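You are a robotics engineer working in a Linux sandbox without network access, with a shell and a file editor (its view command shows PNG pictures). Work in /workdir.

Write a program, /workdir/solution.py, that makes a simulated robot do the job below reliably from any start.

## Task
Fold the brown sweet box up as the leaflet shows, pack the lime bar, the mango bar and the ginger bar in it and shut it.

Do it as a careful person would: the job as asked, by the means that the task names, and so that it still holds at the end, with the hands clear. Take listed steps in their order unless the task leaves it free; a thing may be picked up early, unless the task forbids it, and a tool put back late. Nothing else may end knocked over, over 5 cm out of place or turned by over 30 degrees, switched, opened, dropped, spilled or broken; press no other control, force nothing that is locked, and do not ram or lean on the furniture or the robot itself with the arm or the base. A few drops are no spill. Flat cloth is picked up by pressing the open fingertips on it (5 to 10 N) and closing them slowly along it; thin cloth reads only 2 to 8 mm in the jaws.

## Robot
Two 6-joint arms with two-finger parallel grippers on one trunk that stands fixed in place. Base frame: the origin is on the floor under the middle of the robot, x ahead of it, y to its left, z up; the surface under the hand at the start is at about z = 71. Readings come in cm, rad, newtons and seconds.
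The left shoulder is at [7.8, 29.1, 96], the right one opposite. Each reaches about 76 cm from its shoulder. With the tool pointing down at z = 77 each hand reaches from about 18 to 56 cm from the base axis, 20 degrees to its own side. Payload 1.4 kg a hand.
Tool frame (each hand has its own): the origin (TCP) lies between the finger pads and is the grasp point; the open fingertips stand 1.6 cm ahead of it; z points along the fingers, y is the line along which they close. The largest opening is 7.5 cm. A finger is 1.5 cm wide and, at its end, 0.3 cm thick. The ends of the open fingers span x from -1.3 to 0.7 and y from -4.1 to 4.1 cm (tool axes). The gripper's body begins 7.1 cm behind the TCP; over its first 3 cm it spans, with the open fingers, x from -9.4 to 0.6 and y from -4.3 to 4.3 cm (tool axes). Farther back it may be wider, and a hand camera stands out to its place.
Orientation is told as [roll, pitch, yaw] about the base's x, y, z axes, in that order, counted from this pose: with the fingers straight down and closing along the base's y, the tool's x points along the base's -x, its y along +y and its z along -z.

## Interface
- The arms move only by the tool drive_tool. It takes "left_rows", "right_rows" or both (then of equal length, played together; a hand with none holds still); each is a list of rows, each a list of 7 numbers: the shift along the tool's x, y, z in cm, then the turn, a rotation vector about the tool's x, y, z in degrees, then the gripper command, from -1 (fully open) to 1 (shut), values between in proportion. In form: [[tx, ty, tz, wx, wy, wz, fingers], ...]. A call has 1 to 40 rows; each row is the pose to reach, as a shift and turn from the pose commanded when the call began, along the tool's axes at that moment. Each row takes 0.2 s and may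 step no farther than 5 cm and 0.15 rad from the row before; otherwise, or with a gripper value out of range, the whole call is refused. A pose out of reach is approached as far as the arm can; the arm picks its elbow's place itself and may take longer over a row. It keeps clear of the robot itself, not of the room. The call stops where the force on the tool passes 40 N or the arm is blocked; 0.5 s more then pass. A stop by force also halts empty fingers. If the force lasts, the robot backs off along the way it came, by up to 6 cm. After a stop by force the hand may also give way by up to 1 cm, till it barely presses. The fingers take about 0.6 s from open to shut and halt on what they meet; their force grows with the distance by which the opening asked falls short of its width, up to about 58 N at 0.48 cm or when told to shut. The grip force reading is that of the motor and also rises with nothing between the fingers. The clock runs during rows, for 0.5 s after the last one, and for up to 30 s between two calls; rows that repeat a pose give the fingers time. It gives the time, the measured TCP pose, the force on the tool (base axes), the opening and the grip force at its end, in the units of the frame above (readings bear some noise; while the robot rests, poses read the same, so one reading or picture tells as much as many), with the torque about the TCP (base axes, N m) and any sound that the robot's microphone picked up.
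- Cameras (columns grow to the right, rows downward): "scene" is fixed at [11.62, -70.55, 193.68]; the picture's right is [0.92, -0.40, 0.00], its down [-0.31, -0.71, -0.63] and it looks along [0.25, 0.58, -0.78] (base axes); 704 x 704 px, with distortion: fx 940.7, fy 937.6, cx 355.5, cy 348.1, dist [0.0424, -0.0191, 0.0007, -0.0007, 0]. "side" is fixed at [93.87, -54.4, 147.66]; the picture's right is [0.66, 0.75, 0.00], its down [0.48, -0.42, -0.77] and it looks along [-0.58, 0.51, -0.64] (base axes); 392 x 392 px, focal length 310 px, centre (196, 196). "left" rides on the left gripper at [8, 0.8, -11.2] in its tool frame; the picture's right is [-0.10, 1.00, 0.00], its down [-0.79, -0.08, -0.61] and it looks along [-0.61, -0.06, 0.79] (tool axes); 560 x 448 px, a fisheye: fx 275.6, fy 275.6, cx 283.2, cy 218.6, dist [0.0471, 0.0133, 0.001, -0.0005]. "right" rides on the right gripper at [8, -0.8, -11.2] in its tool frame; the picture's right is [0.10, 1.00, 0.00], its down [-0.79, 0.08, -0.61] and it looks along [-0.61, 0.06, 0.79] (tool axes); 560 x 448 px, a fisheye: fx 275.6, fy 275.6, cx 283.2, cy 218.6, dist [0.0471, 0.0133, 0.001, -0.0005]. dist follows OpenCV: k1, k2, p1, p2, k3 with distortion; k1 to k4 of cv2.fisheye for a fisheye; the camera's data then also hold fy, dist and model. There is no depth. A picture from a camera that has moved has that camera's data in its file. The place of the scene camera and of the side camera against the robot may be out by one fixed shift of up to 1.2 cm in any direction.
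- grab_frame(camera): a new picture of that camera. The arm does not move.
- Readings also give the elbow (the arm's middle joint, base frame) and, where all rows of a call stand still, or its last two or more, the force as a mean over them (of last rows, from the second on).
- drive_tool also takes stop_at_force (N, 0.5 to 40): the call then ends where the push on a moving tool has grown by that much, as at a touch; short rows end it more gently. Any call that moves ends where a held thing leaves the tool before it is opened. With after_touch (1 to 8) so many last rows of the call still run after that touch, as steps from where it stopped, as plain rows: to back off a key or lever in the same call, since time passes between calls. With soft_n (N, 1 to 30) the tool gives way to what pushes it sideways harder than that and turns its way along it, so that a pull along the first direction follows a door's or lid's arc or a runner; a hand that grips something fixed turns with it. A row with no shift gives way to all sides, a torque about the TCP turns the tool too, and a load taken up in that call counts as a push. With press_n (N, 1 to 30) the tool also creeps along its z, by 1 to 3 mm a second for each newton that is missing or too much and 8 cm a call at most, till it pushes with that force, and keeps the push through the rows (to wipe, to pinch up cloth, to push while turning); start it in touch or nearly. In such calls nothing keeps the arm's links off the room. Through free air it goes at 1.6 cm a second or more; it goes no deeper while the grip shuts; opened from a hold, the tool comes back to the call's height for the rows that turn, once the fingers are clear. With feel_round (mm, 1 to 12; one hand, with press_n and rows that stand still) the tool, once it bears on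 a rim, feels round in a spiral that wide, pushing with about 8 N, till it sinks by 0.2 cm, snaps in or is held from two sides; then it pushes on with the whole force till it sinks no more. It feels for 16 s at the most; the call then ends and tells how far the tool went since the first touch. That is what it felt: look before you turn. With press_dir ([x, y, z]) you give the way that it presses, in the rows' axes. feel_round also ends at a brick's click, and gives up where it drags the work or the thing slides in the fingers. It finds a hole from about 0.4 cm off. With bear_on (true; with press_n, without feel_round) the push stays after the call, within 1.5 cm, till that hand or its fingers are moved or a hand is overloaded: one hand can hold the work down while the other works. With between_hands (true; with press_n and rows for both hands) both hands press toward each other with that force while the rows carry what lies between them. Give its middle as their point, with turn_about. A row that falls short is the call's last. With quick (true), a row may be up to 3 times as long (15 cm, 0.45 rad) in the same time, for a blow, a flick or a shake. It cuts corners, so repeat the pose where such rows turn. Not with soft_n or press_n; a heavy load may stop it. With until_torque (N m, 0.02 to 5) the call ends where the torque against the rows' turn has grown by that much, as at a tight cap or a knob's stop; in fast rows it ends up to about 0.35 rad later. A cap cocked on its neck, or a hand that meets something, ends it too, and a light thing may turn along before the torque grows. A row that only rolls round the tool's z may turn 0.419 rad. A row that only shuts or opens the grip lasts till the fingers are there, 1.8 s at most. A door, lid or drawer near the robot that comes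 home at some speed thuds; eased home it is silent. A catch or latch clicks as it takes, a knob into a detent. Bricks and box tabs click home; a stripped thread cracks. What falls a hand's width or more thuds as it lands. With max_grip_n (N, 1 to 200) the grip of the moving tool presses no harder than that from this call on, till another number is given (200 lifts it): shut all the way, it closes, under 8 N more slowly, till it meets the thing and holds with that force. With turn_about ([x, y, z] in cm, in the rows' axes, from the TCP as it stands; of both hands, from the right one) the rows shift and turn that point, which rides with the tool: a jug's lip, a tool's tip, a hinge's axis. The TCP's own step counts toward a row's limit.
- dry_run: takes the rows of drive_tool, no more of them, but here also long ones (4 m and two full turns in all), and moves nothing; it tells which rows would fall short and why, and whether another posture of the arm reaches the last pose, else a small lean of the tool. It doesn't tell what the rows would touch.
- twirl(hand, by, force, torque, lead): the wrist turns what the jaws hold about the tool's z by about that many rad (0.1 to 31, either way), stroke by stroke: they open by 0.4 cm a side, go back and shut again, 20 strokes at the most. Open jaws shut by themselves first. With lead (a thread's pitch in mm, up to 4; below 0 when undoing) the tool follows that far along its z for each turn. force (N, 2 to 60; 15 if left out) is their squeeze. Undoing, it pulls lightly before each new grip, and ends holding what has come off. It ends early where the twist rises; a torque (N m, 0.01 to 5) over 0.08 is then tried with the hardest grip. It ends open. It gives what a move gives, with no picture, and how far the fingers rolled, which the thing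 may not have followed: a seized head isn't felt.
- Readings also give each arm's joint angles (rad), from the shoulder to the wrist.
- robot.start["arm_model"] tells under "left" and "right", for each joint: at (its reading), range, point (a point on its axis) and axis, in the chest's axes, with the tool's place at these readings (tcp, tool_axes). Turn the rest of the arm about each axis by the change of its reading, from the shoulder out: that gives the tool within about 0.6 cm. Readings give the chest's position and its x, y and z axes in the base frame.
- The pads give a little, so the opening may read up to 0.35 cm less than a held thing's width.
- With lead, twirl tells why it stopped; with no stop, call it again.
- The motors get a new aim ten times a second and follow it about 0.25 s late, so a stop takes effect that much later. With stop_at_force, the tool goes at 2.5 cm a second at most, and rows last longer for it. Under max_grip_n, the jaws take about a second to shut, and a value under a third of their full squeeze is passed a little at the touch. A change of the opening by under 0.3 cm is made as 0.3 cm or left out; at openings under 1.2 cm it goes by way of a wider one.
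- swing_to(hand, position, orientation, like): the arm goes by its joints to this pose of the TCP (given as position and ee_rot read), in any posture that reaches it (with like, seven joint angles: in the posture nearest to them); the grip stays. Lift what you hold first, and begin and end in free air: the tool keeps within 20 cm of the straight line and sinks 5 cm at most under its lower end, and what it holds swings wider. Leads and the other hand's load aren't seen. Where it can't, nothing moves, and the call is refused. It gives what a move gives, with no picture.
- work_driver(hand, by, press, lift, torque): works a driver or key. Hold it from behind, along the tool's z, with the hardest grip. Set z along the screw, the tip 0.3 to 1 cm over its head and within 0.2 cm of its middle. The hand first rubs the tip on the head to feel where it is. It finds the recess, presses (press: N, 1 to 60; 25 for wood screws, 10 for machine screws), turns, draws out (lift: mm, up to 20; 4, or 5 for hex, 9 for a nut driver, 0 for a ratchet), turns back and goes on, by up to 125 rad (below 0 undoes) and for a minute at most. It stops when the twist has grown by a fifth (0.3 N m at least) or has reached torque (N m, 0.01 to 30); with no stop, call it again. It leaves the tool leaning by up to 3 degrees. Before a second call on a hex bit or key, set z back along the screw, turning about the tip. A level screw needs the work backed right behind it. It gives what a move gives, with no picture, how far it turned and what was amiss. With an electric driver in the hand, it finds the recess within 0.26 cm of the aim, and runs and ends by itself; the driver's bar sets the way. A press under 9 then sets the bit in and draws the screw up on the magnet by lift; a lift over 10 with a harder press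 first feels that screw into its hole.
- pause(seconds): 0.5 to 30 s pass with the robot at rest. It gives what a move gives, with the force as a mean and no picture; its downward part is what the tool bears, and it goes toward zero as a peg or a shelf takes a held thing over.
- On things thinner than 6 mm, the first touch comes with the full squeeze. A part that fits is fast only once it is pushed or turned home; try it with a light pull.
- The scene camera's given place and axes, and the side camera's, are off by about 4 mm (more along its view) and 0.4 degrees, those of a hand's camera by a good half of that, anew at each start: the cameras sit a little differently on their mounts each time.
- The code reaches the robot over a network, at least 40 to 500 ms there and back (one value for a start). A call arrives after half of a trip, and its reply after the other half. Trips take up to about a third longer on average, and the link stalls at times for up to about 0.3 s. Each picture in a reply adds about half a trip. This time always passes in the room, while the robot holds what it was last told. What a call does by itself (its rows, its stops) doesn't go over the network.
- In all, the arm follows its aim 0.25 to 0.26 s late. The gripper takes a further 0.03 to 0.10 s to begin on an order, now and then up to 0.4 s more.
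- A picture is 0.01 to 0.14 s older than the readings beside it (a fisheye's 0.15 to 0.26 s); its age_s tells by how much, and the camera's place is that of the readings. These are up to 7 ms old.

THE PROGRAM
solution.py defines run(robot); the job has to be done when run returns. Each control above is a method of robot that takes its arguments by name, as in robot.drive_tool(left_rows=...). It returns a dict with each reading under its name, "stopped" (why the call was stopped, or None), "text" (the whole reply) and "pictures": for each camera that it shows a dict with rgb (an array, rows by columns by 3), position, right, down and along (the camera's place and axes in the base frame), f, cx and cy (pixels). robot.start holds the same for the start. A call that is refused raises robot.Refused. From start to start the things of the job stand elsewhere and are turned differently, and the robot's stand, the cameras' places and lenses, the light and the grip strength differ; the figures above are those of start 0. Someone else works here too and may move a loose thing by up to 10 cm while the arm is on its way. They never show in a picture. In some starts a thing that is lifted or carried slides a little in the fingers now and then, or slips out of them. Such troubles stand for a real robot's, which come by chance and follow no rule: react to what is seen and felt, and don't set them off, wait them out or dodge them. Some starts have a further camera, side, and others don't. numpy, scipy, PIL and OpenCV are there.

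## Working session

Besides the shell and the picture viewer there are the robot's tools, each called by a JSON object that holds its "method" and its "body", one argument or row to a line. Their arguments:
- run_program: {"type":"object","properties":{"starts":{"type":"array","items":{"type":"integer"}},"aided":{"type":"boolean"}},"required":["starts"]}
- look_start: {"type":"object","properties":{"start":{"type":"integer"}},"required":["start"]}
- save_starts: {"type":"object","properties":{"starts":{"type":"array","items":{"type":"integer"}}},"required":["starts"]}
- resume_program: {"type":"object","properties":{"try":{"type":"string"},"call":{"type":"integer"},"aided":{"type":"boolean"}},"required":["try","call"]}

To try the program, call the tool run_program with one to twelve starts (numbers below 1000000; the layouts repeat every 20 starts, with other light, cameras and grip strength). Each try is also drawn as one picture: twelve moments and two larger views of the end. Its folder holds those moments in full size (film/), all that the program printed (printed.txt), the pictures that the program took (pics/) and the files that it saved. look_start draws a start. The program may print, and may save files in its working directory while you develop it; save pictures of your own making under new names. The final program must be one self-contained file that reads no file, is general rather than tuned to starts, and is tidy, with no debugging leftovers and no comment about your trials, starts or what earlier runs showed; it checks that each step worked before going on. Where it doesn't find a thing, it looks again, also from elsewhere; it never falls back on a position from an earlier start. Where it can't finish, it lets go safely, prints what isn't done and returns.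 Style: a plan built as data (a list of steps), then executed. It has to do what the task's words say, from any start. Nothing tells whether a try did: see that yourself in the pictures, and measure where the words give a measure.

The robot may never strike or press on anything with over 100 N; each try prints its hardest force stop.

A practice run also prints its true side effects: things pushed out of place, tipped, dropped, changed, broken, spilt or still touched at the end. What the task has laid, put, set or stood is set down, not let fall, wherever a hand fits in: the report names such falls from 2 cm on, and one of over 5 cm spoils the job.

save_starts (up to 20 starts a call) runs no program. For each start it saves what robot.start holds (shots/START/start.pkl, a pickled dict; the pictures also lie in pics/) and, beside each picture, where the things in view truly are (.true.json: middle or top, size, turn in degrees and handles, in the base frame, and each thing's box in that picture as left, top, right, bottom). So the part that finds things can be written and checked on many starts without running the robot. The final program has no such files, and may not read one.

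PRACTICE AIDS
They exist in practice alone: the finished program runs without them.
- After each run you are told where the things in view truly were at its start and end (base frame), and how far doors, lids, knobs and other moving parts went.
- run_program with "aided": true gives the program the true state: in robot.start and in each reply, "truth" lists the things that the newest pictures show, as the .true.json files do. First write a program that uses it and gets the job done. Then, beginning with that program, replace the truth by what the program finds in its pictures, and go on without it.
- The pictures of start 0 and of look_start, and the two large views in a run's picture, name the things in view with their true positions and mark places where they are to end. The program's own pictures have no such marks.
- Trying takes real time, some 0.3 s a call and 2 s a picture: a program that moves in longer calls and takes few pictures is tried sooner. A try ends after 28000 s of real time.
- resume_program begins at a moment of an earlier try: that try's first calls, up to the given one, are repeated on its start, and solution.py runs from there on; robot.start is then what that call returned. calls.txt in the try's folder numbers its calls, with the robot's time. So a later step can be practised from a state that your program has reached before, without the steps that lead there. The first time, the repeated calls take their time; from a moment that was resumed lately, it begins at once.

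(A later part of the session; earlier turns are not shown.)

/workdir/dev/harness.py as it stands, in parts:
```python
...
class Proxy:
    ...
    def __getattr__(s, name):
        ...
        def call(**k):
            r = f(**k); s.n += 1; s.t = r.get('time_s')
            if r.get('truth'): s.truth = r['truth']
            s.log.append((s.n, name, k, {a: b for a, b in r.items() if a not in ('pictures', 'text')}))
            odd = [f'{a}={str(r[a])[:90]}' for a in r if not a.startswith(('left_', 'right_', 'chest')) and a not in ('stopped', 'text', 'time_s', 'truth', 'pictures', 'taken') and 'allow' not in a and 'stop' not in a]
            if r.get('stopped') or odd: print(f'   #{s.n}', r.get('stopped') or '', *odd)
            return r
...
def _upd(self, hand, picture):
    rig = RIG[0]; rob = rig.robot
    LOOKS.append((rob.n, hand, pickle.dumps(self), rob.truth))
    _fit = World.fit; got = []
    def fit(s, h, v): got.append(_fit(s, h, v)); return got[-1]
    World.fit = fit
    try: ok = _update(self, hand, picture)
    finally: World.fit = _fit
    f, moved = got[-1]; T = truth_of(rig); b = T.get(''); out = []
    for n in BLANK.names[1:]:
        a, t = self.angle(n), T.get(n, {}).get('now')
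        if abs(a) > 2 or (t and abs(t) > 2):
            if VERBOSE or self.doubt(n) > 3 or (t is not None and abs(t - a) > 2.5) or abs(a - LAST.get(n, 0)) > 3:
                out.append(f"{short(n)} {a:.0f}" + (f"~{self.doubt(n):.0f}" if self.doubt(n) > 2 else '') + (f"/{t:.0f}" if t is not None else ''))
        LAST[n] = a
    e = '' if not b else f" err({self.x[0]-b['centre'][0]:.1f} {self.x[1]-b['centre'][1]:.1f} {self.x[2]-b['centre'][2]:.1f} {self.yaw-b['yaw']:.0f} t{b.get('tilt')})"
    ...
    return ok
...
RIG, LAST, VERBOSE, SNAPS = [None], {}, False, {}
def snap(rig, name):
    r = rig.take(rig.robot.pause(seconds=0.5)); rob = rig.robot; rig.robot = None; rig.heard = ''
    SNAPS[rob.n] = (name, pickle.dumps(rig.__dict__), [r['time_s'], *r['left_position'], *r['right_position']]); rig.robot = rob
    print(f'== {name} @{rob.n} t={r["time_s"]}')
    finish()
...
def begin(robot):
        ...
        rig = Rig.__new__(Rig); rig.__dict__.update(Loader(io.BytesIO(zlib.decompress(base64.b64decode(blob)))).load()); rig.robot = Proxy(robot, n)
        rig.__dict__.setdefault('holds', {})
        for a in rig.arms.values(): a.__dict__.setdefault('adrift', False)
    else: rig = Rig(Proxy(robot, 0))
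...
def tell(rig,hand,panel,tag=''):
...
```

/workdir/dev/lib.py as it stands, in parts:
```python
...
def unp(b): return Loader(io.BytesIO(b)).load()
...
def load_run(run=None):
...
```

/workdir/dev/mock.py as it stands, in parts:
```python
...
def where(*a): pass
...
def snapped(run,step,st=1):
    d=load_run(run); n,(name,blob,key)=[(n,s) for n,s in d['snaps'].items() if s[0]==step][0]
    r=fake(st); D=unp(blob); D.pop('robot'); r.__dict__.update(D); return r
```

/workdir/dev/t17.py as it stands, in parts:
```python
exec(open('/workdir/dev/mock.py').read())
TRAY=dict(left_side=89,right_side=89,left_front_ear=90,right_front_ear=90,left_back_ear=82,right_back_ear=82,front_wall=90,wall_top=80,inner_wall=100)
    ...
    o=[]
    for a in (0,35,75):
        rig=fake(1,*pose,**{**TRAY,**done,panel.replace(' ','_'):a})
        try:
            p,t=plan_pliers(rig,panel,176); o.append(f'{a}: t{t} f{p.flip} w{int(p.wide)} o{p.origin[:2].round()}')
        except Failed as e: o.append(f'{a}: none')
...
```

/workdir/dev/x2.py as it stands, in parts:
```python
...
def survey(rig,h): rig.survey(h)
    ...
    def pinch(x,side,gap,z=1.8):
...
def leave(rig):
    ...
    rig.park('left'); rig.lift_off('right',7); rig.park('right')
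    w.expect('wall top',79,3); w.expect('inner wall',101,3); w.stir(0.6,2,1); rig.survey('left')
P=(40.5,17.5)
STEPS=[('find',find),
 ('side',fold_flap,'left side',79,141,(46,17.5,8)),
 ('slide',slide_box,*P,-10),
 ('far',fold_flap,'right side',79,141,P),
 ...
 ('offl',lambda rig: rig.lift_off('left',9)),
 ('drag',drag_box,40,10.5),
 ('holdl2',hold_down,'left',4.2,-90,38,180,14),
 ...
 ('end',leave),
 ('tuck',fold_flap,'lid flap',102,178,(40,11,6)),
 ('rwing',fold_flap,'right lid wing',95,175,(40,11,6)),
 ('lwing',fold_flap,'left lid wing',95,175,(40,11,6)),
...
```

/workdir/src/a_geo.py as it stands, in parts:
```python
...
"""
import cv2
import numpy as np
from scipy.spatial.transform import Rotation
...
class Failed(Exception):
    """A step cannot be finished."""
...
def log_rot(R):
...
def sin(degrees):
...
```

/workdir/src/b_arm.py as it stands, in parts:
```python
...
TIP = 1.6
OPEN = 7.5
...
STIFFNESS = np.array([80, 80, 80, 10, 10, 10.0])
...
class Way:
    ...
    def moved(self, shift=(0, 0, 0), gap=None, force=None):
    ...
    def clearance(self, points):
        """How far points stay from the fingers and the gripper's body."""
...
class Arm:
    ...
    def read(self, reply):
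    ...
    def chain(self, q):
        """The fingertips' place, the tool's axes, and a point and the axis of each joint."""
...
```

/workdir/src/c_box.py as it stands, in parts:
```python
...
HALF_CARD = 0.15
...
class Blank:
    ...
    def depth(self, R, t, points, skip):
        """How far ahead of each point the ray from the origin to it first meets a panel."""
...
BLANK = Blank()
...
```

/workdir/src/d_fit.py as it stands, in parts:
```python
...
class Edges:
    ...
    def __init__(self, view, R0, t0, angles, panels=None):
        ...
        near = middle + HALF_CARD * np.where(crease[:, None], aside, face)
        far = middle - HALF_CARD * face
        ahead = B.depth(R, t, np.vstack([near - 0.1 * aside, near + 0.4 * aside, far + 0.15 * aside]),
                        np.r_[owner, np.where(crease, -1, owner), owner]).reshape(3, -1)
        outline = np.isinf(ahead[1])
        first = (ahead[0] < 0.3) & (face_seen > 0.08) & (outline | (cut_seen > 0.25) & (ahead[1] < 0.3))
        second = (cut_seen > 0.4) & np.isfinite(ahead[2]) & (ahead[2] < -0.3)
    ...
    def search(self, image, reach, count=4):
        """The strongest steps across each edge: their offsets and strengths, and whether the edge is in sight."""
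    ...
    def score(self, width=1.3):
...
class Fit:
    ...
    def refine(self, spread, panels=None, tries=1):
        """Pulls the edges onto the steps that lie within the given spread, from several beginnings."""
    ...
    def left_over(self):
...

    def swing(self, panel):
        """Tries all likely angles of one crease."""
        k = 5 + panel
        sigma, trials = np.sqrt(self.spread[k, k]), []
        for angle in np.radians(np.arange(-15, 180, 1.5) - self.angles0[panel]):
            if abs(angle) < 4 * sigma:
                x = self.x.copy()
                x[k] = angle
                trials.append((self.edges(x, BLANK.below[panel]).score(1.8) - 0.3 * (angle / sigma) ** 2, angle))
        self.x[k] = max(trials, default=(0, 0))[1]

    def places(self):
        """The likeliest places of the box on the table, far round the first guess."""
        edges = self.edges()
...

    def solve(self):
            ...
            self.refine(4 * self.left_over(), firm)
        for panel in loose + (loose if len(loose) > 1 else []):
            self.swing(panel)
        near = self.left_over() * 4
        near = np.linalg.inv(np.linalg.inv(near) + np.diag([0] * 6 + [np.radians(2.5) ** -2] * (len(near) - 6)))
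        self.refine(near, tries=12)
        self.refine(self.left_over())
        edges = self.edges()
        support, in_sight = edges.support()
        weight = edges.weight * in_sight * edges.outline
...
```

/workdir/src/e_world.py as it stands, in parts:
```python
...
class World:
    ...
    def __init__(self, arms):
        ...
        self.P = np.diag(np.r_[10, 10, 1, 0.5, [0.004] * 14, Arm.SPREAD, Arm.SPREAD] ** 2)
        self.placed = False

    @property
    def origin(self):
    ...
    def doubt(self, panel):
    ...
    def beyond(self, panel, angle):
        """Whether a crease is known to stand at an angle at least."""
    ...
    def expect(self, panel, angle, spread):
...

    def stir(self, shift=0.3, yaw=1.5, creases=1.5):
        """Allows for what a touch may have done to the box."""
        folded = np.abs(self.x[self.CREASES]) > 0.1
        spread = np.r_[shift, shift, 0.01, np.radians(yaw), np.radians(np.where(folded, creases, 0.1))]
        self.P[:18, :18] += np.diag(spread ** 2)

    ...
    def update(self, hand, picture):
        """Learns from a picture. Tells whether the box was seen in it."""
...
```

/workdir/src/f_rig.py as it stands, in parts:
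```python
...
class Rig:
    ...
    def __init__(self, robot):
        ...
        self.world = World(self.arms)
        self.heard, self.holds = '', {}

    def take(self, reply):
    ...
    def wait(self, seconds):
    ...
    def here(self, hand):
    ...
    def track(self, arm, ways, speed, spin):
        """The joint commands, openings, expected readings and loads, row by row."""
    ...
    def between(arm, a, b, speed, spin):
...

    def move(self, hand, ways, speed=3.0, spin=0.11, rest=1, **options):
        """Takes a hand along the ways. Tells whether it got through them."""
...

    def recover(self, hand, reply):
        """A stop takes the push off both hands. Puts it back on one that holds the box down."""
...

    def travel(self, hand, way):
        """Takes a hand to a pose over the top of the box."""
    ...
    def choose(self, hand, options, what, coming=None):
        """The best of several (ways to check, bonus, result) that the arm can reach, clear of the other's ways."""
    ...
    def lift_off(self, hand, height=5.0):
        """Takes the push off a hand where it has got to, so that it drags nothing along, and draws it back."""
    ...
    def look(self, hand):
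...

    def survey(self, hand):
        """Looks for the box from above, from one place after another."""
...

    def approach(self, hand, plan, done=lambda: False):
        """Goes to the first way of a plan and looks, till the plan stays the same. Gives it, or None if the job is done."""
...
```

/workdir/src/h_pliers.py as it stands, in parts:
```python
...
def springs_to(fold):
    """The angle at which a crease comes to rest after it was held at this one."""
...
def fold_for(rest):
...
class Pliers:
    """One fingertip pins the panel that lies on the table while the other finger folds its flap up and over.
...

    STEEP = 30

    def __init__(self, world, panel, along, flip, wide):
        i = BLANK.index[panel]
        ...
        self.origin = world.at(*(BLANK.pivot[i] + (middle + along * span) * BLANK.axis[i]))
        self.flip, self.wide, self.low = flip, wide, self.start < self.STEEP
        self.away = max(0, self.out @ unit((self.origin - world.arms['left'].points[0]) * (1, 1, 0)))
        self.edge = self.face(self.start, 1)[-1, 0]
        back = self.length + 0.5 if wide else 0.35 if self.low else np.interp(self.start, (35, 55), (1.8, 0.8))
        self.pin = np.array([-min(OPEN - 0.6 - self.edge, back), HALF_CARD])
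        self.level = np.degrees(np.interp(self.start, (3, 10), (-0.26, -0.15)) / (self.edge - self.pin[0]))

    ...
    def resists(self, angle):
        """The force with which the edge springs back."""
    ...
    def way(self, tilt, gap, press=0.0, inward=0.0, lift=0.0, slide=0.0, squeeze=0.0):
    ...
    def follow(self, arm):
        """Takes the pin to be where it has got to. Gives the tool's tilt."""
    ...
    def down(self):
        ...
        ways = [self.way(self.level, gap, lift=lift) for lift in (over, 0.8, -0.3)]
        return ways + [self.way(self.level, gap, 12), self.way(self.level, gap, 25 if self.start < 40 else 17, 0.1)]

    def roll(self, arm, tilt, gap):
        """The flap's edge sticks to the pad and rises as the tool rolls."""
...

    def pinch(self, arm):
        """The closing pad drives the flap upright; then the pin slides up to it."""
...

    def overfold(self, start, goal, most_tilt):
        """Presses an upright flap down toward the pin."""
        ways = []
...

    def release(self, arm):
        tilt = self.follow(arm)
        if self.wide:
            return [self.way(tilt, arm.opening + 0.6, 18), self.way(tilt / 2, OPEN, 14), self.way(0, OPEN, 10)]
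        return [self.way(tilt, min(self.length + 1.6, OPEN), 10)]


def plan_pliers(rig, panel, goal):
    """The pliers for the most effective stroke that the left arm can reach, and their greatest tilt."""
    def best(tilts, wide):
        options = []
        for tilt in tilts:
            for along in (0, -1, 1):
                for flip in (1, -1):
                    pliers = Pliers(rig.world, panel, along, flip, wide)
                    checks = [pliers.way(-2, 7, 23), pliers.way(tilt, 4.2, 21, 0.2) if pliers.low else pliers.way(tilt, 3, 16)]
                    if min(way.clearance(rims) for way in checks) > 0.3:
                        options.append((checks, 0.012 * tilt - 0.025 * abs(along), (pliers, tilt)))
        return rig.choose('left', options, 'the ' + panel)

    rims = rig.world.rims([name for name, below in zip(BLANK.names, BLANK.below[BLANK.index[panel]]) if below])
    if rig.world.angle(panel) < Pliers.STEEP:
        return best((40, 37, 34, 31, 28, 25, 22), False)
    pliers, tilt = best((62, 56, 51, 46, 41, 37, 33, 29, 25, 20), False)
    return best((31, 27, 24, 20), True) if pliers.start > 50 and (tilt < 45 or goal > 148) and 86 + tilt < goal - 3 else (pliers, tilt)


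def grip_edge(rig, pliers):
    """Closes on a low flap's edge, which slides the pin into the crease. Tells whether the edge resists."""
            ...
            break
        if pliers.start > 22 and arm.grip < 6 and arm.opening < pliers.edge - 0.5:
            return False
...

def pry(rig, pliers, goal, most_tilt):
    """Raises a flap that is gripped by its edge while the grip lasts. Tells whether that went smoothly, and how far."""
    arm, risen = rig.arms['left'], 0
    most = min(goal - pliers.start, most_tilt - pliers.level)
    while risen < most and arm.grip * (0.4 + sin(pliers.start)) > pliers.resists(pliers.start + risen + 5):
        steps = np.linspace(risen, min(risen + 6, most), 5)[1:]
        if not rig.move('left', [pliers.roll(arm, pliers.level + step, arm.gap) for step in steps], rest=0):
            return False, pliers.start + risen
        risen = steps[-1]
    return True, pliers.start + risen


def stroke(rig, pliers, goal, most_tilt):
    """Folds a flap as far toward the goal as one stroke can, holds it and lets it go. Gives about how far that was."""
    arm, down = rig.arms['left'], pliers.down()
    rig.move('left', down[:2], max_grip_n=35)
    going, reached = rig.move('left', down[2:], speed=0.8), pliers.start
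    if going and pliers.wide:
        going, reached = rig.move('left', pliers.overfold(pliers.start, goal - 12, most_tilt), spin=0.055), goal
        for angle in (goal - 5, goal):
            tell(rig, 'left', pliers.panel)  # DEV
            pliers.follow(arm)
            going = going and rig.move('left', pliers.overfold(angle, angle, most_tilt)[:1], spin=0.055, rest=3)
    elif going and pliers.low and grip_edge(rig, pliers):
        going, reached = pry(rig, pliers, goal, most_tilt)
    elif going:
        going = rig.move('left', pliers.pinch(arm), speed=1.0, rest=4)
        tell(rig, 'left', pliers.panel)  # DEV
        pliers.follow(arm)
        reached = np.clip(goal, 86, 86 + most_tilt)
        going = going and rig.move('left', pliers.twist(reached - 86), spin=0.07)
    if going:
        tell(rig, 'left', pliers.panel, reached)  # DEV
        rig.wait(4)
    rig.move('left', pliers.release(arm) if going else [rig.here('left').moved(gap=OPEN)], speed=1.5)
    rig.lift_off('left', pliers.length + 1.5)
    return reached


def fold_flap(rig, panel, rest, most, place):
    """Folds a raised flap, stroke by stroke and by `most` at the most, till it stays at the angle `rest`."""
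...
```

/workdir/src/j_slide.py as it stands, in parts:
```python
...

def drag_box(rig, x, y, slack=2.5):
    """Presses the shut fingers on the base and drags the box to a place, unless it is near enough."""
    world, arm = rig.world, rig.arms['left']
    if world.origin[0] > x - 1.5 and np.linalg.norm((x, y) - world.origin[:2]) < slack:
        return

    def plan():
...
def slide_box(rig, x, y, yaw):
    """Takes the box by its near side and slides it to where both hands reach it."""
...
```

View /workdir/v/a.png

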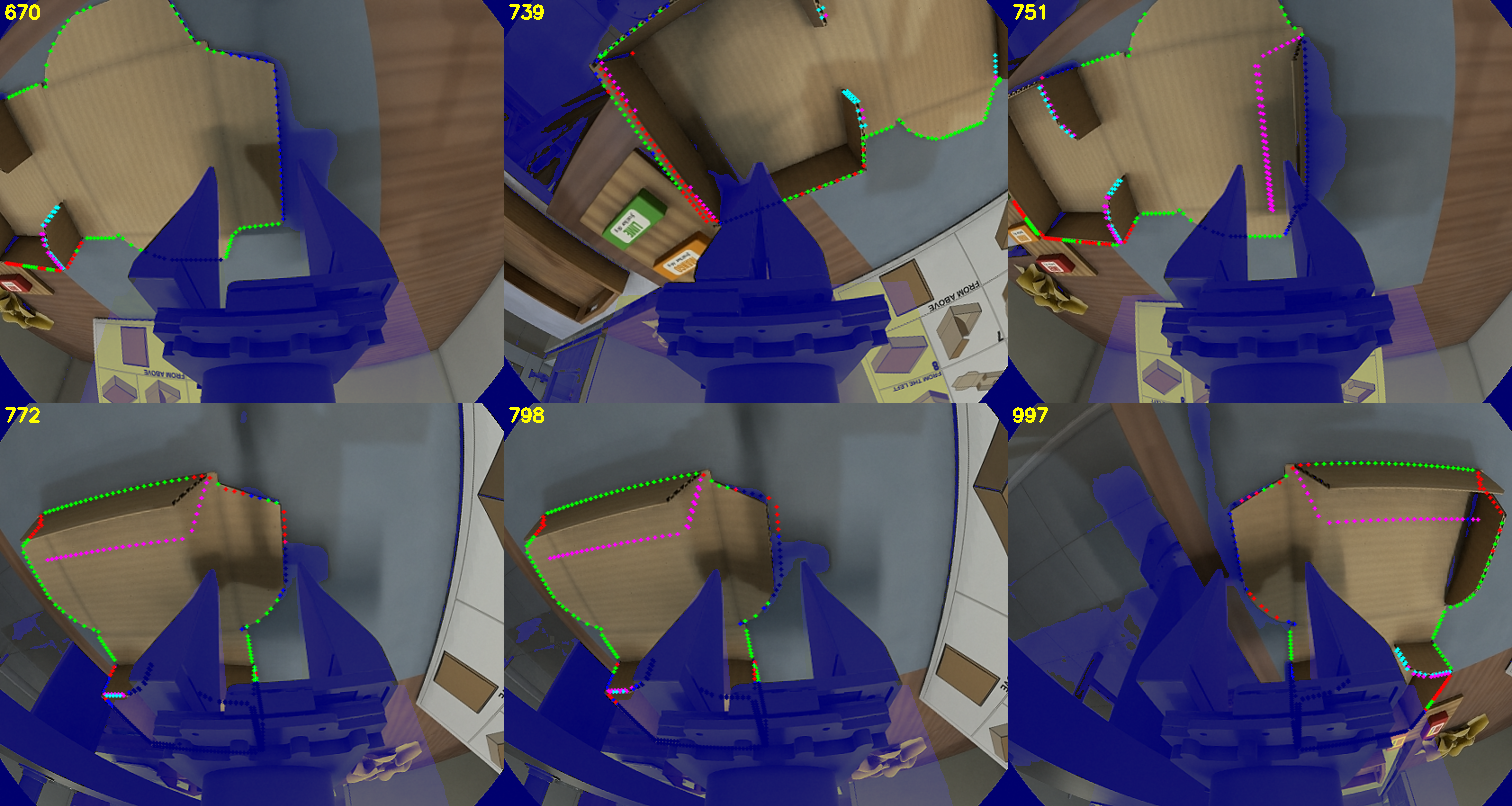

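```bash
cd /workdir && python3 - <<'EOF'
exec(open('/workdir/dev/lib.py').read())
d=load_run('060')
M={m['n']:m for m in d['moves']}
for n,name,k,r in d['log']:
    if (706<=n<=716 or 916<=n<=923 or 1132<=n<=1139):
        b=[t for t in (r.get('truth') or []) if t['name']=='brown sweet box']
        if 'left_position' in r:
            m=M.get(n); print(n,name[:5],len(k.get('left_rows',[])),r['left_position'],'F',r['left_wrist_force'],r['left_finger_gap'], *( ['q',np.degrees(m['q']).round(),'dq',np.degrees(m['q']-m['aim']).round(1)] if m else []))
        elif b: print(n,'   box',b[0]['centre'],b[0]['yaw'],b[0].get('tilt'))
EOF
```

```text
706 drive 4 [47.05, 38.06, 75.74] F [0.4, -0.3, 1.0] 6.19 q [ -9.  51.  83.  42.  90. -22.] dq [-0.2  0.1 -0.5  0.3  0.1 -0.1]
707 drive 12 [47.01, 37.9, 74.21] F [-0.4, 2.0, 23.7] 6.19 q [ -9.  53.  84.  40.  90. -22.] dq [-0.   0.6 -0.3  0.1  0.1 -0.1]
708 drive 21 [46.76, 36.08, 74.78] F [-1.4, 0.4, 4.6] 0.23 q [ -7.  51.  86.  40.  88. -21.] dq [-0.1  0.2 -0.3  0.2 -1.1 -0. ]
709    box [41.5, 11.2, 73.2] -12.0 0
710 drive 24 [46.04, 33.09, 74.96] F [-2.4, 1.7, 15.4] 0.55 q [ 14.  57.  91.  32. 141.   2.] dq [-0.5 -2.  -0.5  2.1 -5.8 -1.3]
711    box [41.4, 10.8, 73.2] -12.0 0
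712 pause 0 [46.04, 33.08, 74.94] F [-0.9, 0.6, 14.0] 0.53
713 drive 3 [46.4, 34.66, 76.74] F [4.1, -1.4, 6.4] 5.5 q [ 12.  53.  94.  29. 141.  -3.] dq [ 0.   0.1 -0.  -0.3 -0.5 -1.5]
714 drive 3 [46.1, 34.96, 77.46] F [0.9, -1.5, -0.9] 5.56 q [ 12.  52.  94.  30. 141.  -4.] dq [-0.1 -0.2  0.2  0.7  0.2 -0.9]
715 drive 5 [45.64, 30.63, 80.86] F [-1.1, 0.2, -0.3] 5.56 q [ 18.  49.  89.  44. 141.   6.] dq [-0.1 -0.2 -0.3  0.1  0.3 -0.2]
716 drive 14 [46.37, 35.1, 80.36] F [0.5, 0.7, 1.1] 5.88 q [ -5.  43.  85.  47.  90. -19.] dq [ 0.  -0.4  0.4 -0.3 -0.  -0.3]
916 drive 25 [52.71, 27.16, 75.09] F [-1.4, 0.3, 5.3] 0.23 q [  9.  55.  78.  46.  91. -94.] dq [ 0.   0.3 -0.6  1.2 -0.   0.5]
917    box [41.0, 10.6, 73.2] -11.0 0
918 drive 17 [50.21, 27.35, 75.97] F [-2.5, -4.7, 18.0] 0.55 q [  9.  44. 140. -57.  89. -94.] dq [ 0.7 -0.8 -0.3  2.5  0.8  0.1]
919    box [40.3, 10.7, 73.2] -13.0 0
920 pause 0 [50.2, 27.35, 75.97] F [-2.5, -3.7, 16.5] 0.5
921 drive 3 [51.99, 26.91, 77.97] F [-1.7, -0.2, 7.8] 5.48 q [  9.  40. 137. -49.  88. -95.] dq [ 0.   0.4 -0.6  0.3 -0.1 -0.7]
922 drive 6 [52.47, 27.09, 78.71] F [-0.7, 0.0, -1.1] 5.52 q [  9.  39. 136. -49.  89. -95.] dq [ 0.   0.1 -0.7  1.1  0.9 -0.6]
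923 drive 5 [48.32, 27.81, 82.38] F [1.3, -1.1, -2.2] 5.52 q [  8.  26. 147. -47.  89. -95.] dq [ 0.2 -0.1 -0.1  0.2  0.5 -0.1]
1132 drive 19 [40.51, 31.14, 75.22] F [-0.3, 1.0, 7.3] 0.23 q [  6.  30. 125.  18.  91. -99.] dq [-0.2  0.1 -0.5  0.2 -0.4 -0.5]
1133    box [43.9, 11.2, 73.2] -12.0 0
1134 drive 13 [45.06, 30.2, 74.98] F [-3.7, 1.4, 13.1] 0.46 q [  7.  59.  74.  68.  93. -96.] dq [-0.1 -2.1 -2.4 -4.3 -1.  -0.2]
1135    box [48.3, 10.6, 73.5] -11.0 3
1136 pause 0 [45.15, 30.19, 74.31] F [1.9, -2.2, 13.5] 0.36
1137 drive 2 [42.93, 30.73, 75.47] F [1.1, 0.2, 7.5] 5.48 q [  7.  54.  83.  64.  93. -96.] dq [-0.1  0.  -0.3 -0.2  0.  -0. ]
1138 drive 3 [42.88, 30.88, 76.19] F [-3.4, 0.4, 1.0] 5.5 q [  7.  53.  82.  66.  94. -97.] dq [-0.1  0.1 -0.6  0.8  0.2 -0.4]
1139 drive 5 [45.37, 30.36, 81.54] F [-0.9, 0.2, -0.6] 5.5 q [  7.  52.  71.  77.  93. -96.] dq [-0.1 -0.6 -0.5  0.3  0.2 -0.5]
```

```bash
cd /workdir && python3 - <<'EOF'
exec(open('/workdir/dev/lib.py').read())
d=load_run('060')
M={m['n']:m for m in d['moves']}
L=[l for l in d['looks'] if l[0]==1124][0]; w=unp(L[2]); a=w.arms['left']
for n in (708,710,713,714,715,916,918,921,1132,1134,1137):
    m=M[n]; print(n,'q tip',a.chain(m['q'])[0],'aim tip',a.chain(m['aim'])[0],'cmd tip',a.chain(m['c'])[0],'load',m['load'], 'K(c-q)',STIFFNESS*(m['c']-m['q']))
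for n,name,k,r in d['log']:
    if n in (1134,1136,710,712): print(n,{x:r[x] for x in r if x.startswith('left')})
EOF
```

```text
708 q tip [46.87 36.05 73.18] aim tip [46.78 36.35 73.22] cmd tip [46.61 36.29 71.99] load [ 0.    2.59  1.16 -0.32 -0.05 -0.01] K(c-q) [ 0.05  1.78  1.15 -0.33  0.16 -0.01]
710 q tip [46.36 34.29 73.96] aim tip [46.24 35.08 73.8 ] cmd tip [45.59 33.93 70.4 ] load [-0.16  2.74  0.94 -0.46 -1.13  0.28] K(c-q) [ 0.59  6.16  0.91 -0.78 -0.1   0.53]
713 q tip [46.74 35.85 75.73] aim tip [46.64 35.92 75.83] cmd tip [45.81 34.71 72.42] load [-0.2   3.5   1.4  -0.45 -1.14  0.32] K(c-q) [-0.34  2.8   1.56 -0.39 -1.06  0.57]
714 q tip [46.42 36.17 76.46] aim tip [46.68 35.93 76.23] cmd tip [46.67 35.97 76.46] load [0. 0. 0. 0. 0. 0.] K(c-q) [ 0.09 -0.27 -0.15 -0.07 -0.05  0.14]
715 q tip [45.98 31.82 79.85] aim tip [45.81 31.75 79.59] cmd tip [46.11 31.57 79.97] load [0. 0. 0. 0. 0. 0.] K(c-q) [ 0.22 -0.36 -0.32  0.02 -0.07  0.06]
916 q tip [52.75 27.19 73.49] aim tip [53.03 27.17 73.52] cmd tip [52.05 26.73 71.8 ] load [ 0.    2.97  1.47 -0.07 -0.31 -0.01] K(c-q) [ 0.02  1.91  1.85 -0.3  -0.3  -0.11]
918 q tip [51.47 27.12 75.01] aim tip [51.69 27.4  75.2 ] cmd tip [47.46 27.57 69.99] load [ 0.08  3.12  1.41  1.41 -0.22  0.24] K(c-q) [-1.02  4.8   1.95  0.94 -0.38  0.24]
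921 q tip [53.24 26.67 77.01] aim tip [53.04 26.77 77.11] cmd tip [48.81 26.79 71.86] load [ 0.09  3.86  1.89  1.5  -0.3   0.29] K(c-q) [ 0.15  2.73  1.99  1.48 -0.27  0.44]
1132 q tip [40.69 31.14 73.63] aim tip [40.39 31.17 73.55] cmd tip [38.85 30.76 72.2 ] load [ 0.    2.13  1.2   0.12 -0.3   0.01] K(c-q) [ 0.44  2.63  1.17  0.14 -0.21  0.12]
1134 q tip [44.51 30.35 73.49] aim tip [40.55 31.08 72.66] cmd tip [41.95 30.24 70.05] load [ 0.    2.44  0.59 -1.09 -0.35 -0.2 ] K(c-q) [ 0.32  5.93  3.18 -0.3  -0.16 -0.15]
1137 q tip [42.38 30.89 73.97] aim tip [42.14 30.85 73.97] cmd tip [42.46 29.96 71.61] load [ 0.    3.44  1.32 -0.79 -0.44 -0.19] K(c-q) [ 0.17  2.8   1.84 -0.78 -0.46 -0.2 ]
710 {'left_position': [46.04, 33.09, 74.96], 'left_ee_rot': [0.892, -0.038, -0.227], 'left_wrist_force': [-2.4, 1.7, 15.4], 'left_torque': [-1.75, 0.3, 0.0], 'left_finger_gap': 0.55, 'left_gripper_force': 35.2, 'left_joint angles': [0.248, 0.991, 0.0, 1.585, 0.555, 2.463, 0.035], 'left_elbow': [29.39, 24.11, 110.5], "left joints allow a turn about the tool's z of": [2.094, -1.92]}
712 {'left_position': [46.04, 33.08, 74.94], 'left_ee_rot': [0.89, -0.039, -0.225], 'left_wrist_force': [-0.9, 0.6, 14.0], 'left_mean force': [-2.26, 1.17, 14.5], 'left_torque': [-1.36, 0.6, 0.27], 'left_finger_gap': 0.53, 'left_gripper_force': 32.9, 'left_joint angles': [0.248, 0.991, 0.0, 1.585, 0.555, 2.463, 0.037], 'left_elbow': [29.4, 24.11, 110.4]}
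1134 {'left_position': [45.06, 30.2, 74.98], 'left_ee_rot': [-0.367, 0.009, -1.812], 'left_wrist_force': [-3.7, 1.4, 13.1], 'left_torque': [-0.46, -1.44, -0.04], 'left_finger_gap': 0.46, 'left_gripper_force': 37.3, 'left_joint angles': [0.127, 1.033, 0.0, 1.281, 1.192, 1.62, -1.674], 'left_elbow': [30.48, 26.79, 109.5], "left joints allow a turn about the tool's z of": [0.349, -3.84]}
1136 {'left_position': [45.15, 30.19, 74.31], 'left_ee_rot': [-0.363, 0.011, -1.814], 'left_wrist_force': [1.9, -2.2, 13.5], 'left_mean force': [-1.98, 0.25, 10.6], 'left_torque': [-0.28, -1.18, -0.18], 'left_finger_gap': 0.36, 'left_gripper_force': 31.6, 'left_joint angles': [0.127, 1.045, 0.0, 1.283, 1.173, 1.621, -1.674], 'left_elbow': [30.62, 26.8, 109.2]}
```

```bash
cd /workdir && cat dev/bench.py; python3 dev/pics.py 060 649,748,1163 fit=1 n=3 s=1.6 c=0,0,330,300
```

```text
exec(open('/workdir/dev/lib.py').read())
for a in sys.argv[1:]:
    if '=' in a: exec(a)
runs=[a for a in sys.argv[1:] if '=' not in a]; E=[]; S=[]; t0=time.time()
for run in runs:
    d=load_run(run)
    for n,h,blob,T in d['looks']:
        if n not in d['pic'] or not T: continue
        w=unp(blob); p=load_pic(d['pic'][n]); f,moved=w.fit(h,w.view(h,p)); ang=f.state()[2]; T={t['name'].replace('brown sweet box','').strip():t for t in T}
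        e=[ang[i]-T[k]['now'] for i,k in enumerate(BLANK.names) if k in T and 'now' in T[k] and T[k]['now']>5 and f.left_over()[5+i,5+i]<np.radians(3)**2]
        E+=e; S.append(f.share)
        if f.share<0.66 or moved or np.abs(e).max(initial=0)>7: print(run,n,h,round(f.share,2),round(f.seen),'WIDE'*moved,np.round(e))
E=np.array(E); print('n',len(S),'share',np.percentile(S,[0,10,50]),'err mean %.2f sd %.2f'%(E.mean(),E.std()),'t',round(time.time()-t0))
649 0.73 164 [  0.  87.  91.  85.  88.  90.  82.  87.  79. 101.   0.   0.  -1.   2.  -0.]
748 0.63 130 [  0.  89.  90.  84.  87.  90.  80.  88.  76.  98.  -1.   0. 138.   1.  -0.]
1163 0.61 124 [  0.  87.  74.  83.  87.  79.  80.  89.  71.  87.  -1.  -0. 132.  98.  99.]
```

View /workdir/v/a.png

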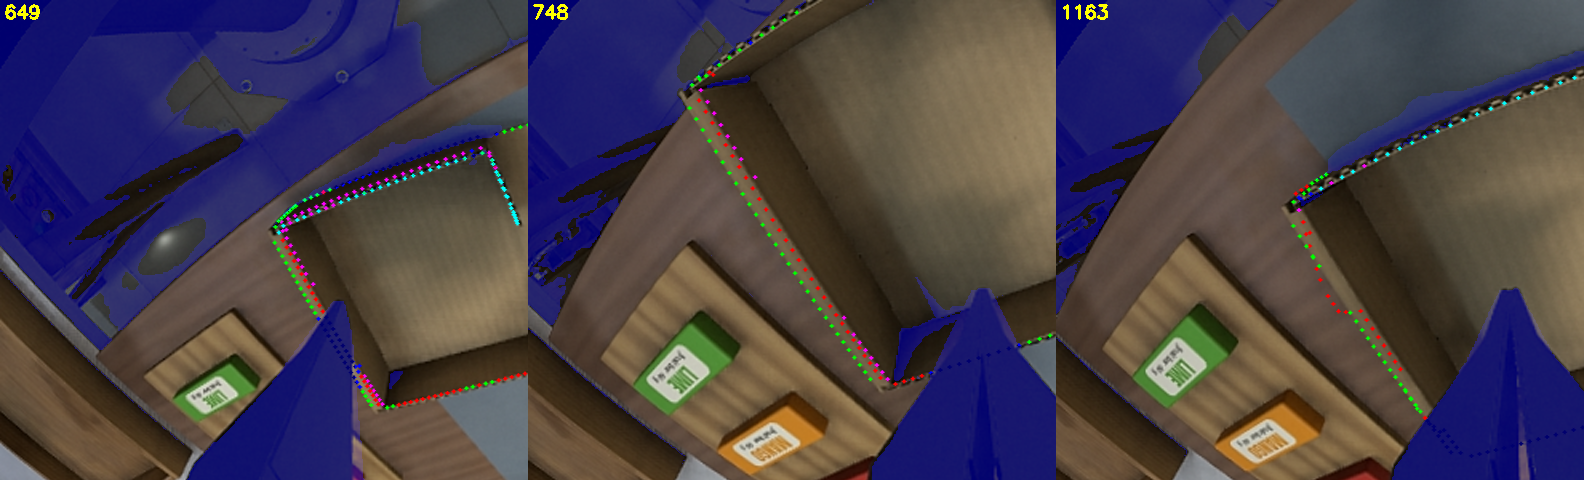

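```bash
cd /workdir && python3 dev/bench.py 060 042 043 049 2>&1 | tail -1; python3 - <<'EOF'
p='/workdir/src/d_fit.py'; s=open(p).read()
s=s.replace("""        far = middle - HALF_CARD * face
        ahead = B.depth(R, t, np.vstack([near - 0.1 * aside, near + 0.4 * aside, far + 0.15 * aside]),
                        np.r_[owner, np.where(crease, -1, owner), owner]).reshape(3, -1)
        outline = np.isinf(ahead[1])
""","""        far = np.where(crease[:, None], near, middle - HALF_CARD * face)
        ahead = B.depth(R, t, np.vstack([near - 0.1 * aside, near + 0.4 * aside, far + 0.15 * aside]),
                        np.r_[owner, np.tile(np.where(crease, -1, owner), 2)]).reshape(3, -1)
        outline = np.isinf(ahead[1]) & (np.isinf(ahead[2]) | ~crease)
""")
a=s.index("    def swing(self, panel):"); b=s.index("    def places(self):")
s=s[:a]+'''    def swing(self, panel):
        """Tries all likely angles of one crease. Tells whether one of them stands out."""
        k = 5 + panel
        sigma, angles = np.sqrt(self.spread[k, k]), np.radians(np.arange(-9, 180, 1.5) - self.angles0[panel])
        angles = angles[np.abs(angles) < 4 * sigma]
        merits = np.array([self.edges(np.r_[self.x[:k], angle, self.x[k + 1:]], BLANK.below[panel]).score(1.8)
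                           for angle in angles]) - 0.4 * (angles / sigma) ** 2
        best = np.argmax(merits)
        clear = merits[best] > merits[np.abs(angles - angles[best]) > 0.14].max(initial=0) + 2.5
        self.x[k] = angles[best] if clear else 0
        return clear

'''+s[b:]
s=s.replace("""        for panel in loose + (loose if len(loose) > 1 else []):
            self.swing(panel)
""","""        found = {panel: self.swing(panel) for panel in loose + (loose if len(loose) > 1 else [])}
        known = ~BLANK.below[[panel for panel in loose if not found[panel]]].any(0)
""").replace("""        self.refine(near, tries=12)
        self.refine(self.left_over())
        edges = self.edges()
""","""        self.refine(near, known, tries=12)
        self.refine(self.left_over(), known)
        edges = self.edges(panels=known)
""")
open(p,'w').write(s)
EOF
python3 dev/bench.py 060 042 043 049 2>&1 | cut -c1-110 | tail -32
```

```text
n 96 share [0.2  0.57 0.73] err mean -0.04 sd 6.74 t 154
060 724 left 0.65 95  [-0. -1. -4.  3. -1.]
060 751 left 0.59 87  [ 1. -0. -4.  2. 38.]
060 755 left 0.62 100  [ 1. -0. -3.  1. 38.]
060 772 left 0.69 87  [ 2. -2.  0.  1. 38.]
060 798 left 0.71 90  [ 3. -3. -2.  1. 38.]
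060 926 left 0.63 99 WIDE [ 3. -3.]
060 943 left 0.64 32  [-1. -0. -1. -0.]
060 953 left 0.65 84  [ 1. -8. -4. -2. -4.  4.  0.]
060 956 left 0.8 90  [ 3. -3. -2. -3. 39. -0.]
060 971 left 0.62 89  [ 3. -3. -2. -2. 39. -0.]
060 975 left 0.69 99  [  3. -10.  -3.  -2.  -0.  39.  -2.]
060 997 left 0.57 93  [  3. -10.  -3.  -2.  -0.  39.  -2.]
060 1010 left 0.56 87  [  3. -10.  -3.  -2.  -0.  39.  -4.]
060 1022 left 0.56 88  [-2. -0. -4.]
060 1043 left 0.58 94  [-2.  0. -4.]
060 1062 left 0.58 94  [-2. -0. -4.]
060 1082 left 0.59 63  [-2. -1. -3.]
060 1103 left 0.58 85  [-2. -0. -5.]
060 1124 left 0.58 63  [-2. -1. -4.]
060 1142 left 0.49 90 WIDE [-3. -0. -6.]
060 1145 left 0.66 95 WIDE [-2.  1. -3.  0.  7.]
060 1148 left 0.54 94  [ -1. -16.   0.  -3.   0.  33.   0.  -1.]
060 1163 left 0.6 95  [ -1. -16.   0.  -1.   0.   1.  -1.]
060 1172 left 0.54 78  [ -1. -17.   1.  -1.   1.  -0.  -3.]
060 1175 left 0.64 90  [  1. -17.  -0.  -1.   1.  32.   0.  -2.]
042 307 right 0.83 51 WIDE [-1. -2. -2.]
042 323 left 0.9 162 WIDE [-1. -1. -1.]
042 326 left 0.87 104 WIDE [ 1.  1. -0. -2.]
042 328 left 0.88 52 WIDE [-1.  3. -1. -1.]
042 346 left 0.82 107  [ 1.  1. 10.  3. -1.]
043 330 right 0.79 56 WIDE [-2. -1. -2.]
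n 96 share [0.21 0.58 0.75] err mean 0.11 sd 6.58 t 152
```

```bash
cd /workdir && python3 - <<'EOF'
p='/workdir/src/f_rig.py'; s=open(p).read()
a=s.index("    def move(self, hand, ways"); b=s.index("    def recover(self")
s=s[:a]+'''    def send(self, arm, rows, options):
        tip0, R0 = arm.chain(arm.command)[:2]
        sent = []
        for command, gap, _, _ in rows:
            tip, R = arm.chain(command)[:2]
            shift = (tip - TIP * R[:, 2] - tip0 + TIP * R0[:, 2]) @ R0
            grip = np.clip(1 - 2 * gap / OPEN, -1, 1)
            sent.append([float(v) for v in (*shift, *np.degrees(log_rot(R0.T @ R)), grip)])
        reply = self.take(self.robot.drive_tool(**{arm.name + '_rows': sent}, **options))
        self.clicks += str(reply.get('heard', '')).count('click')
        arm.command, arm.gap, arm.aim, arm.load = rows[-1]
        return reply

    def move(self, hand, ways, speed=3.0, spin=0.11, rest=1, hitches=3, **options):
        """Takes a hand along the ways, going on after so many stops at card leaving a pad. Tells whether it got through."""
        arm = self.arms[hand]
        rows = self.track(arm, ways, speed, spin)
        rows += rows[-1:] * rest
        while rows:
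            reply = self.send(arm, rows[:40], options)
            if not reply['stopped'] and not any('out of reach' in key for key in reply):
                rows = rows[40:]
                continue
            self.recover(hand, reply)
            slip = re.search(r'row (\\d+).*left the tool', reply['stopped'] or '')
            if not slip or hitches == 0:
                return False
            rows, hitches, arm.adrift = rows[min(int(slip[1]), len(rows)) - 1:], hitches - 1, False
            rows[:1] = self.between(arm, (arm.command, arm.opening, arm.aim, arm.load), rows[0], 1.5, spin)
        return True

'''+s[b:]
s=s.replace("self.heard, self.holds = '', {}","self.clicks, self.holds = 0, {}")
open(p,'w').write(s)
p='/workdir/src/a_geo.py'; s=open(p).read()
s=s.replace('"""\nimport cv2','"""\nimport re\n\nimport cv2'); open(p,'w').write(s)

p='/workdir/src/e_world.py'; s=open(p).read()
s=s.replace("        self.placed = False\n","        self.placed, self.locked = False, np.zeros(14, bool)\n")
s=s.replace('''    def stir(self, shift=0.3, yaw=1.5, creases=1.5):
        """Allows for what a touch may have done to the box."""
        folded = np.abs(self.x[self.CREASES]) > 0.1
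''','''    def lock(self, panel, angle):
        self.expect(panel, angle, 0.7)
        self.locked[BLANK.index[panel] - 1] = True

    def stir(self, shift=0.3, yaw=1.5, creases=1.0):
        """Allows for what a touch may have done to the box."""
        folded = (np.abs(self.x[self.CREASES]) > 0.1) & ~self.locked
''')
open(p,'w').write(s)

p='/workdir/src/h_pliers.py'; s=open(p).read()
s=s.replace("    STEEP = 30\n\n    def __init__(self, world, panel, along, flip, wide):","    STEEP = 38\n\n    def __init__(self, world, panel, along, flip):")
s=s.replace("self.flip, self.wide, self.low = flip, wide, self.start < self.STEEP","self.flip, self.low = flip, self.start < self.STEEP")
s=s.replace("""        back = self.length + 0.5 if wide else 0.35 if self.low else np.interp(self.start, (35, 55), (1.8, 0.8))
        self.pin = np.array([-min(OPEN - 0.6 - self.edge, back), HALF_CARD])
""","""        self.pin = np.array([-0.35 if self.low else -min(OPEN - 0.7 - self.edge, self.length + 0.5), HALF_CARD])
""")
s=s.replace("self.way(self.level, gap, 25 if self.start < 40 else 17, 0.1)]","self.way(self.level, gap, 25 if self.low else 18, 0.1)]")
a=s.index("    def pinch(self, arm):"); b=s.index("    def overfold(")
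s=s[:a]+'''    def upright(self, arm):
        """The closing pad drives the flap upright."""
        gaps = np.linspace(min(self.edge - self.pin[0], arm.opening), 0.35, 8)
        return [self.way(self.level, gap, 20, 0.3, squeeze=0.4) for gap in gaps]

'''+s[b:]
s=s.replace('"""Presses an upright flap down toward the pin."""','"""Drives a steep flap on and presses it down toward the pin."""')
a=s.index("    def release(self, arm):"); b=s.index("def grip_edge(")
s=s[:a]+'''    def release(self, arm):
        tilt = self.follow(arm)
        if self.low:
            return [self.way(tilt, min(self.length + 1.6, OPEN), 12)]
        return [self.way(tilt, arm.opening + 0.6, 18), self.way(tilt / 2, OPEN, 14), self.way(0, OPEN, 10)]

    def lookout(self):
        """A place from which the flap's edge is seen against the table."""
        return self.way(0, OPEN, lift=6.5, slide=-14 - self.pin[0])


def plan_pliers(rig, panel):
    """The pliers for the most effective stroke that the left arm can reach, and their greatest tilt."""
    world, options = rig.world, []
    rims = world.rims([name for name, below in zip(BLANK.names, BLANK.below[BLANK.index[panel]]) if below])
    for tilt in (40, 37, 34, 31, 28, 25, 22) if world.angle(panel) < Pliers.STEEP else (31, 27, 24, 20):
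        for along in (0, -1, 1):
            for flip in (1, -1):
                pliers = Pliers(world, panel, along, flip)
                checks = [pliers.way(-2, 7, 23), pliers.way(tilt, 4.2, 21, 0.2) if pliers.low else pliers.way(tilt, 3, 19, 0.2)]
                if min(way.clearance(rims) for way in checks) > 0.3:
                    options.append((checks, 0.012 * tilt - 0.025 * abs(along), (pliers, tilt)))
    return rig.choose('left', options, 'the ' + panel)


'''+s[b:]
a=s.index("def pry(rig")
s=s[:a]+'''def pry(rig, pliers, goal, most_tilt):
    """Raises a flap that is gripped by its edge while the grip lasts. Gives how far."""
    arm, risen = rig.arms['left'], 0
    most = min(goal - pliers.start, most_tilt - pliers.level)
    while risen < most and arm.grip * (0.4 + sin(pliers.start)) > pliers.resists(pliers.start + risen + 5):
        steps = np.linspace(risen, min(risen + 6, most), 5)[1:]
        if not rig.move('left', [pliers.roll(arm, pliers.level + step, arm.gap) for step in steps], rest=0):
            break
        risen = steps[-1]
    return pliers.start + risen


def press_over(rig, pliers, goal, most_tilt):
    """Folds a steep flap over to the goal, minding where the pin has slid to. Gives how far."""
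    reached = pliers.start
    for angle in (70, goal - 25, goal - 8, goal):
        if angle > reached:
            if not rig.move('left', pliers.overfold(reached, angle, most_tilt), speed=0.6, spin=0.055, rest=2):
                break
            tell(rig, 'left', pliers.panel, angle)  # DEV
            pliers.follow(rig.arms['left'])
            reached = angle
    return min(reached, 177)


def stroke(rig, pliers, goal, most_tilt):
    """Folds a flap as far toward the goal as one stroke can, holds it and lets it go. Gives about how far that was."""
    arm, down = rig.arms['left'], pliers.down()
    rig.move('left', down[:2], max_grip_n=35)
    if not rig.move('left', down[2:], speed=0.8):
        reached = pliers.start
    elif not pliers.low:
        reached = press_over(rig, pliers, goal, most_tilt)
    elif grip_edge(rig, pliers):
        reached = pry(rig, pliers, goal, most_tilt)
    else:
        rig.move('left', pliers.upright(arm), speed=0.6, rest=4)
        reached = np.degrees(np.arccos(min(arm.opening / pliers.length, 1)))
    tell(rig, 'left', pliers.panel, reached)  # DEV
    rig.wait(4)
    rig.move('left', [rig.here('left').moved(gap=OPEN)] if arm.adrift else pliers.release(arm), speed=0.45)
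    rig.lift_off('left', pliers.length + 1.5)
    return reached


def fold_flap(rig, panel, rest, most, place):
    """Folds a flap, stroke by stroke and by `most` at the most, till it stays at the angle `rest`."""
    world, goal = rig.world, min(fold_for(rest + 3), most)

    def done():
        return world.beyond(panel, rest - 2)

    for _ in range(12):
        place_box(rig, *place)
        if not rig.approach('left', lambda: [plan_pliers(rig, panel)[0].down()], done):
            return
        pliers, most_tilt = plan_pliers(rig, panel)
        reached = stroke(rig, pliers, goal, most_tilt)
        world.stir()
        world.expect(panel, max(pliers.start, springs_to(reached)), 5 if pliers.low else 10)
        rig.travel('left', pliers.lookout())
        if rig.look('left') and done():
            return
        if reached >= min(goal, 177):
            goal = min(goal + np.clip(goal - fold_for(world.angle(panel)), 0, 8), most + 8)
    raise Failed(f'the {panel} does not stay folded')
'''
open(p,'w').write(s)

p='/workdir/src/j_slide.py'; s=open(p).read()
s=s.replace('''def drag_box(rig, x, y, slack=2.5):
    """Presses the shut fingers on the base and drags the box to a place, unless it is near enough."""
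    world, arm = rig.world, rig.arms['left']
    if world.origin[0] > x - 1.5 and np.linalg.norm((x, y) - world.origin[:2]) < slack:
        return
''','''def drag_box(rig, x, y):
    """Presses the shut fingers on the base and drags the box to a place."""
    world, arm = rig.world, rig.arms['left']
''')
s+='''

def place_box(rig, x, y, yaw, slack=2.5, twist=7):
    """Brings the box to a place, unless it is near enough."""
    world = rig.world
    if world.origin[0] > x - 1.5 and np.linalg.norm((x, y) - world.origin[:2]) < slack and abs(yaw - world.yaw) < twist:
        return
    if world.beyond('left side', 70):
        slide_box(rig, x, y, yaw)
    else:
        drag_box(rig, x, y)
'''
open(p,'w').write(s)

p='/workdir/dev/harness.py'; s=open(p).read()
s=s.replace("rig.robot = None; rig.heard = ''","rig.robot = None")
s=s.replace("        rig.__dict__.setdefault('holds', {})\n","        rig.__dict__.setdefault('holds', {}); rig.__dict__.setdefault('clicks', 0); rig.world.__dict__.setdefault('locked', np.zeros(14, bool))\n")
s=s.replace("""if r.get('stopped') or odd: print(f'   #{s.n}', r.get('stopped') or '', *odd)""","""if r.get('stopped') or odd: print(f'   #{s.n}', (r.get('stopped') or '').replace('; the commanded pose is now the measured one', '').replace('stopped in ', 'STOP '), *odd)""")
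s=s.replace("if VERBOSE or self.doubt(n) > 3 or (t is not None and abs(t - a) > 2.5) or abs(a - LAST.get(n, 0)) > 3:","if VERBOSE or self.doubt(n) > 4 or (t is not None and abs(t - a) > 3.5) or abs(a - LAST.get(n, 0)) > 3:")
open(p,'w').write(s)
p='/workdir/dev/mock.py'; s=open(p).read()
s=s.replace("r.__dict__.update(D); return r","r.__dict__.update(D); r.world.__dict__.setdefault('locked',np.zeros(14,bool)); return r"); open(p,'w').write(s)
p='/workdir/dev/x2.py'; s=open(p).read()
s=s.replace("w.expect('wall top',79,3); w.expect('inner wall',101,3); w.stir(0.6,2,1); rig.survey('left')","""for p,a in (('front wall',89.5),('wall top',78),('inner wall',101),('left side',88.7),('right side',88.7),('left front ear',89.6),('right front ear',89.6)): w.lock(p,a)
    w.stir(0.6,2,1); rig.survey('left')""")
s=s.replace("P=(40.5,17.5)\n","P=(40.5,17.5,-10); Q=(42,11.5,-12)\n").replace("(46,17.5,8)","(46,17.5,0,8,90)").replace("slide_box,*P,-10","slide_box,*P").replace("('drag',drag_box,40,10.5)","('drag',place_box,40,10.5,-10)")
s=s.replace("102,178,(40,11,6)","102,184,Q").replace("95,175,(40,11,6)","95,175,Q")
open(p,'w').write(s)
EOF
sed -i 's/plan_pliers(rig,panel,176)/plan_pliers(rig,panel)/; s/ w{int(p.wide)}//; s/for a in (0,35,75)/for a in (0,30,47)/' dev/t17.py; python3 dev/t17.py | head -8
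```

```text
(40, 10.5, -10)
   lid flap ['0: t40 f1 o[44. 35.]', '30: t40 f1 o[44. 35.]', '47: t31 f1 o[44. 35.]']
   left lid wing ['0: t37 f-1 o[36. 31.]', '30: t37 f-1 o[36. 31.]', '47: t31 f-1 o[36. 31.]']
   right lid wing ['0: t40 f1 o[51. 28.]', '30: t40 f1 o[51. 28.]', '47: t31 f1 o[51. 28.]']
(41.5, 12, -14)
   lid flap ['0: t40 f1 o[48. 36.]', '30: t40 f1 o[48. 36.]', '47: t31 f1 o[48. 36.]']
   left lid wing ['0: t34 f-1 o[39. 33.]', '30: t34 f-1 o[39. 33.]', '47: t27 f1 o[38. 31.]']
   right lid wing ['0: t40 f1 o[54. 29.]', '30: t40 f1 o[54. 29.]', '47: t31 f-1 o[53. 27.]']
```

```bash
cd /workdir && python3 - <<'EOF'
p='/workdir/src/f_rig.py'; s=open(p).read()
s=s.replace("rows, hitches, arm.adrift = rows[min(int(slip[1]), len(rows)) - 1:], hitches - 1, False","rows, hitches = rows[min(int(slip[1]), len(rows)) - 1:], hitches - 1")
s=s.replace('''    def survey(self, hand):''','''    def measure(self, hand, panel, angle, spread):
        """Looks for a crease's angle near what is expected, and else at any angle."""
        for allowed in (spread, 40):
            self.world.expect(panel, angle, allowed)
            if self.look(hand) and self.world.doubt(panel) < 4:
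                return
        self.world.expect(panel, angle, spread)

    def survey(self, hand):''')
open(p,'w').write(s)
p='/workdir/src/h_pliers.py'; s=open(p).read()
s=s.replace("[rig.here('left').moved(gap=OPEN)] if arm.adrift else pliers.release(arm)","pliers.release(arm)")
s=s.replace("""        world.expect(panel, max(pliers.start, springs_to(reached)), 5 if pliers.low else 10)
        rig.travel('left', pliers.lookout())
        if rig.look('left') and done():
            return
""","""        rig.travel('left', pliers.lookout())
        rig.measure('left', panel, max(pliers.start, springs_to(reached)), 6 if pliers.low else 10)
        if done():
            return
""")
s=s.replace("        world.stir()\n        rig.travel('left', pliers.lookout())","        world.stir(0.5, 2)\n        world.expect(panel, 90, 6)\n        rig.travel('left', pliers.lookout())")
s=s.replace("if pliers.start > 22 and arm.grip < 6 and arm.opening < pliers.edge - 0.5:","if pliers.start > 18 and arm.grip < 6 and arm.opening < pliers.edge - 0.5:")
open(p,'w').write(s)
EOF
UNTIL=rwing LIMIT=900 dev/mk.py dev/x2.py 059:end
```

```text
059_start1 638 end
```

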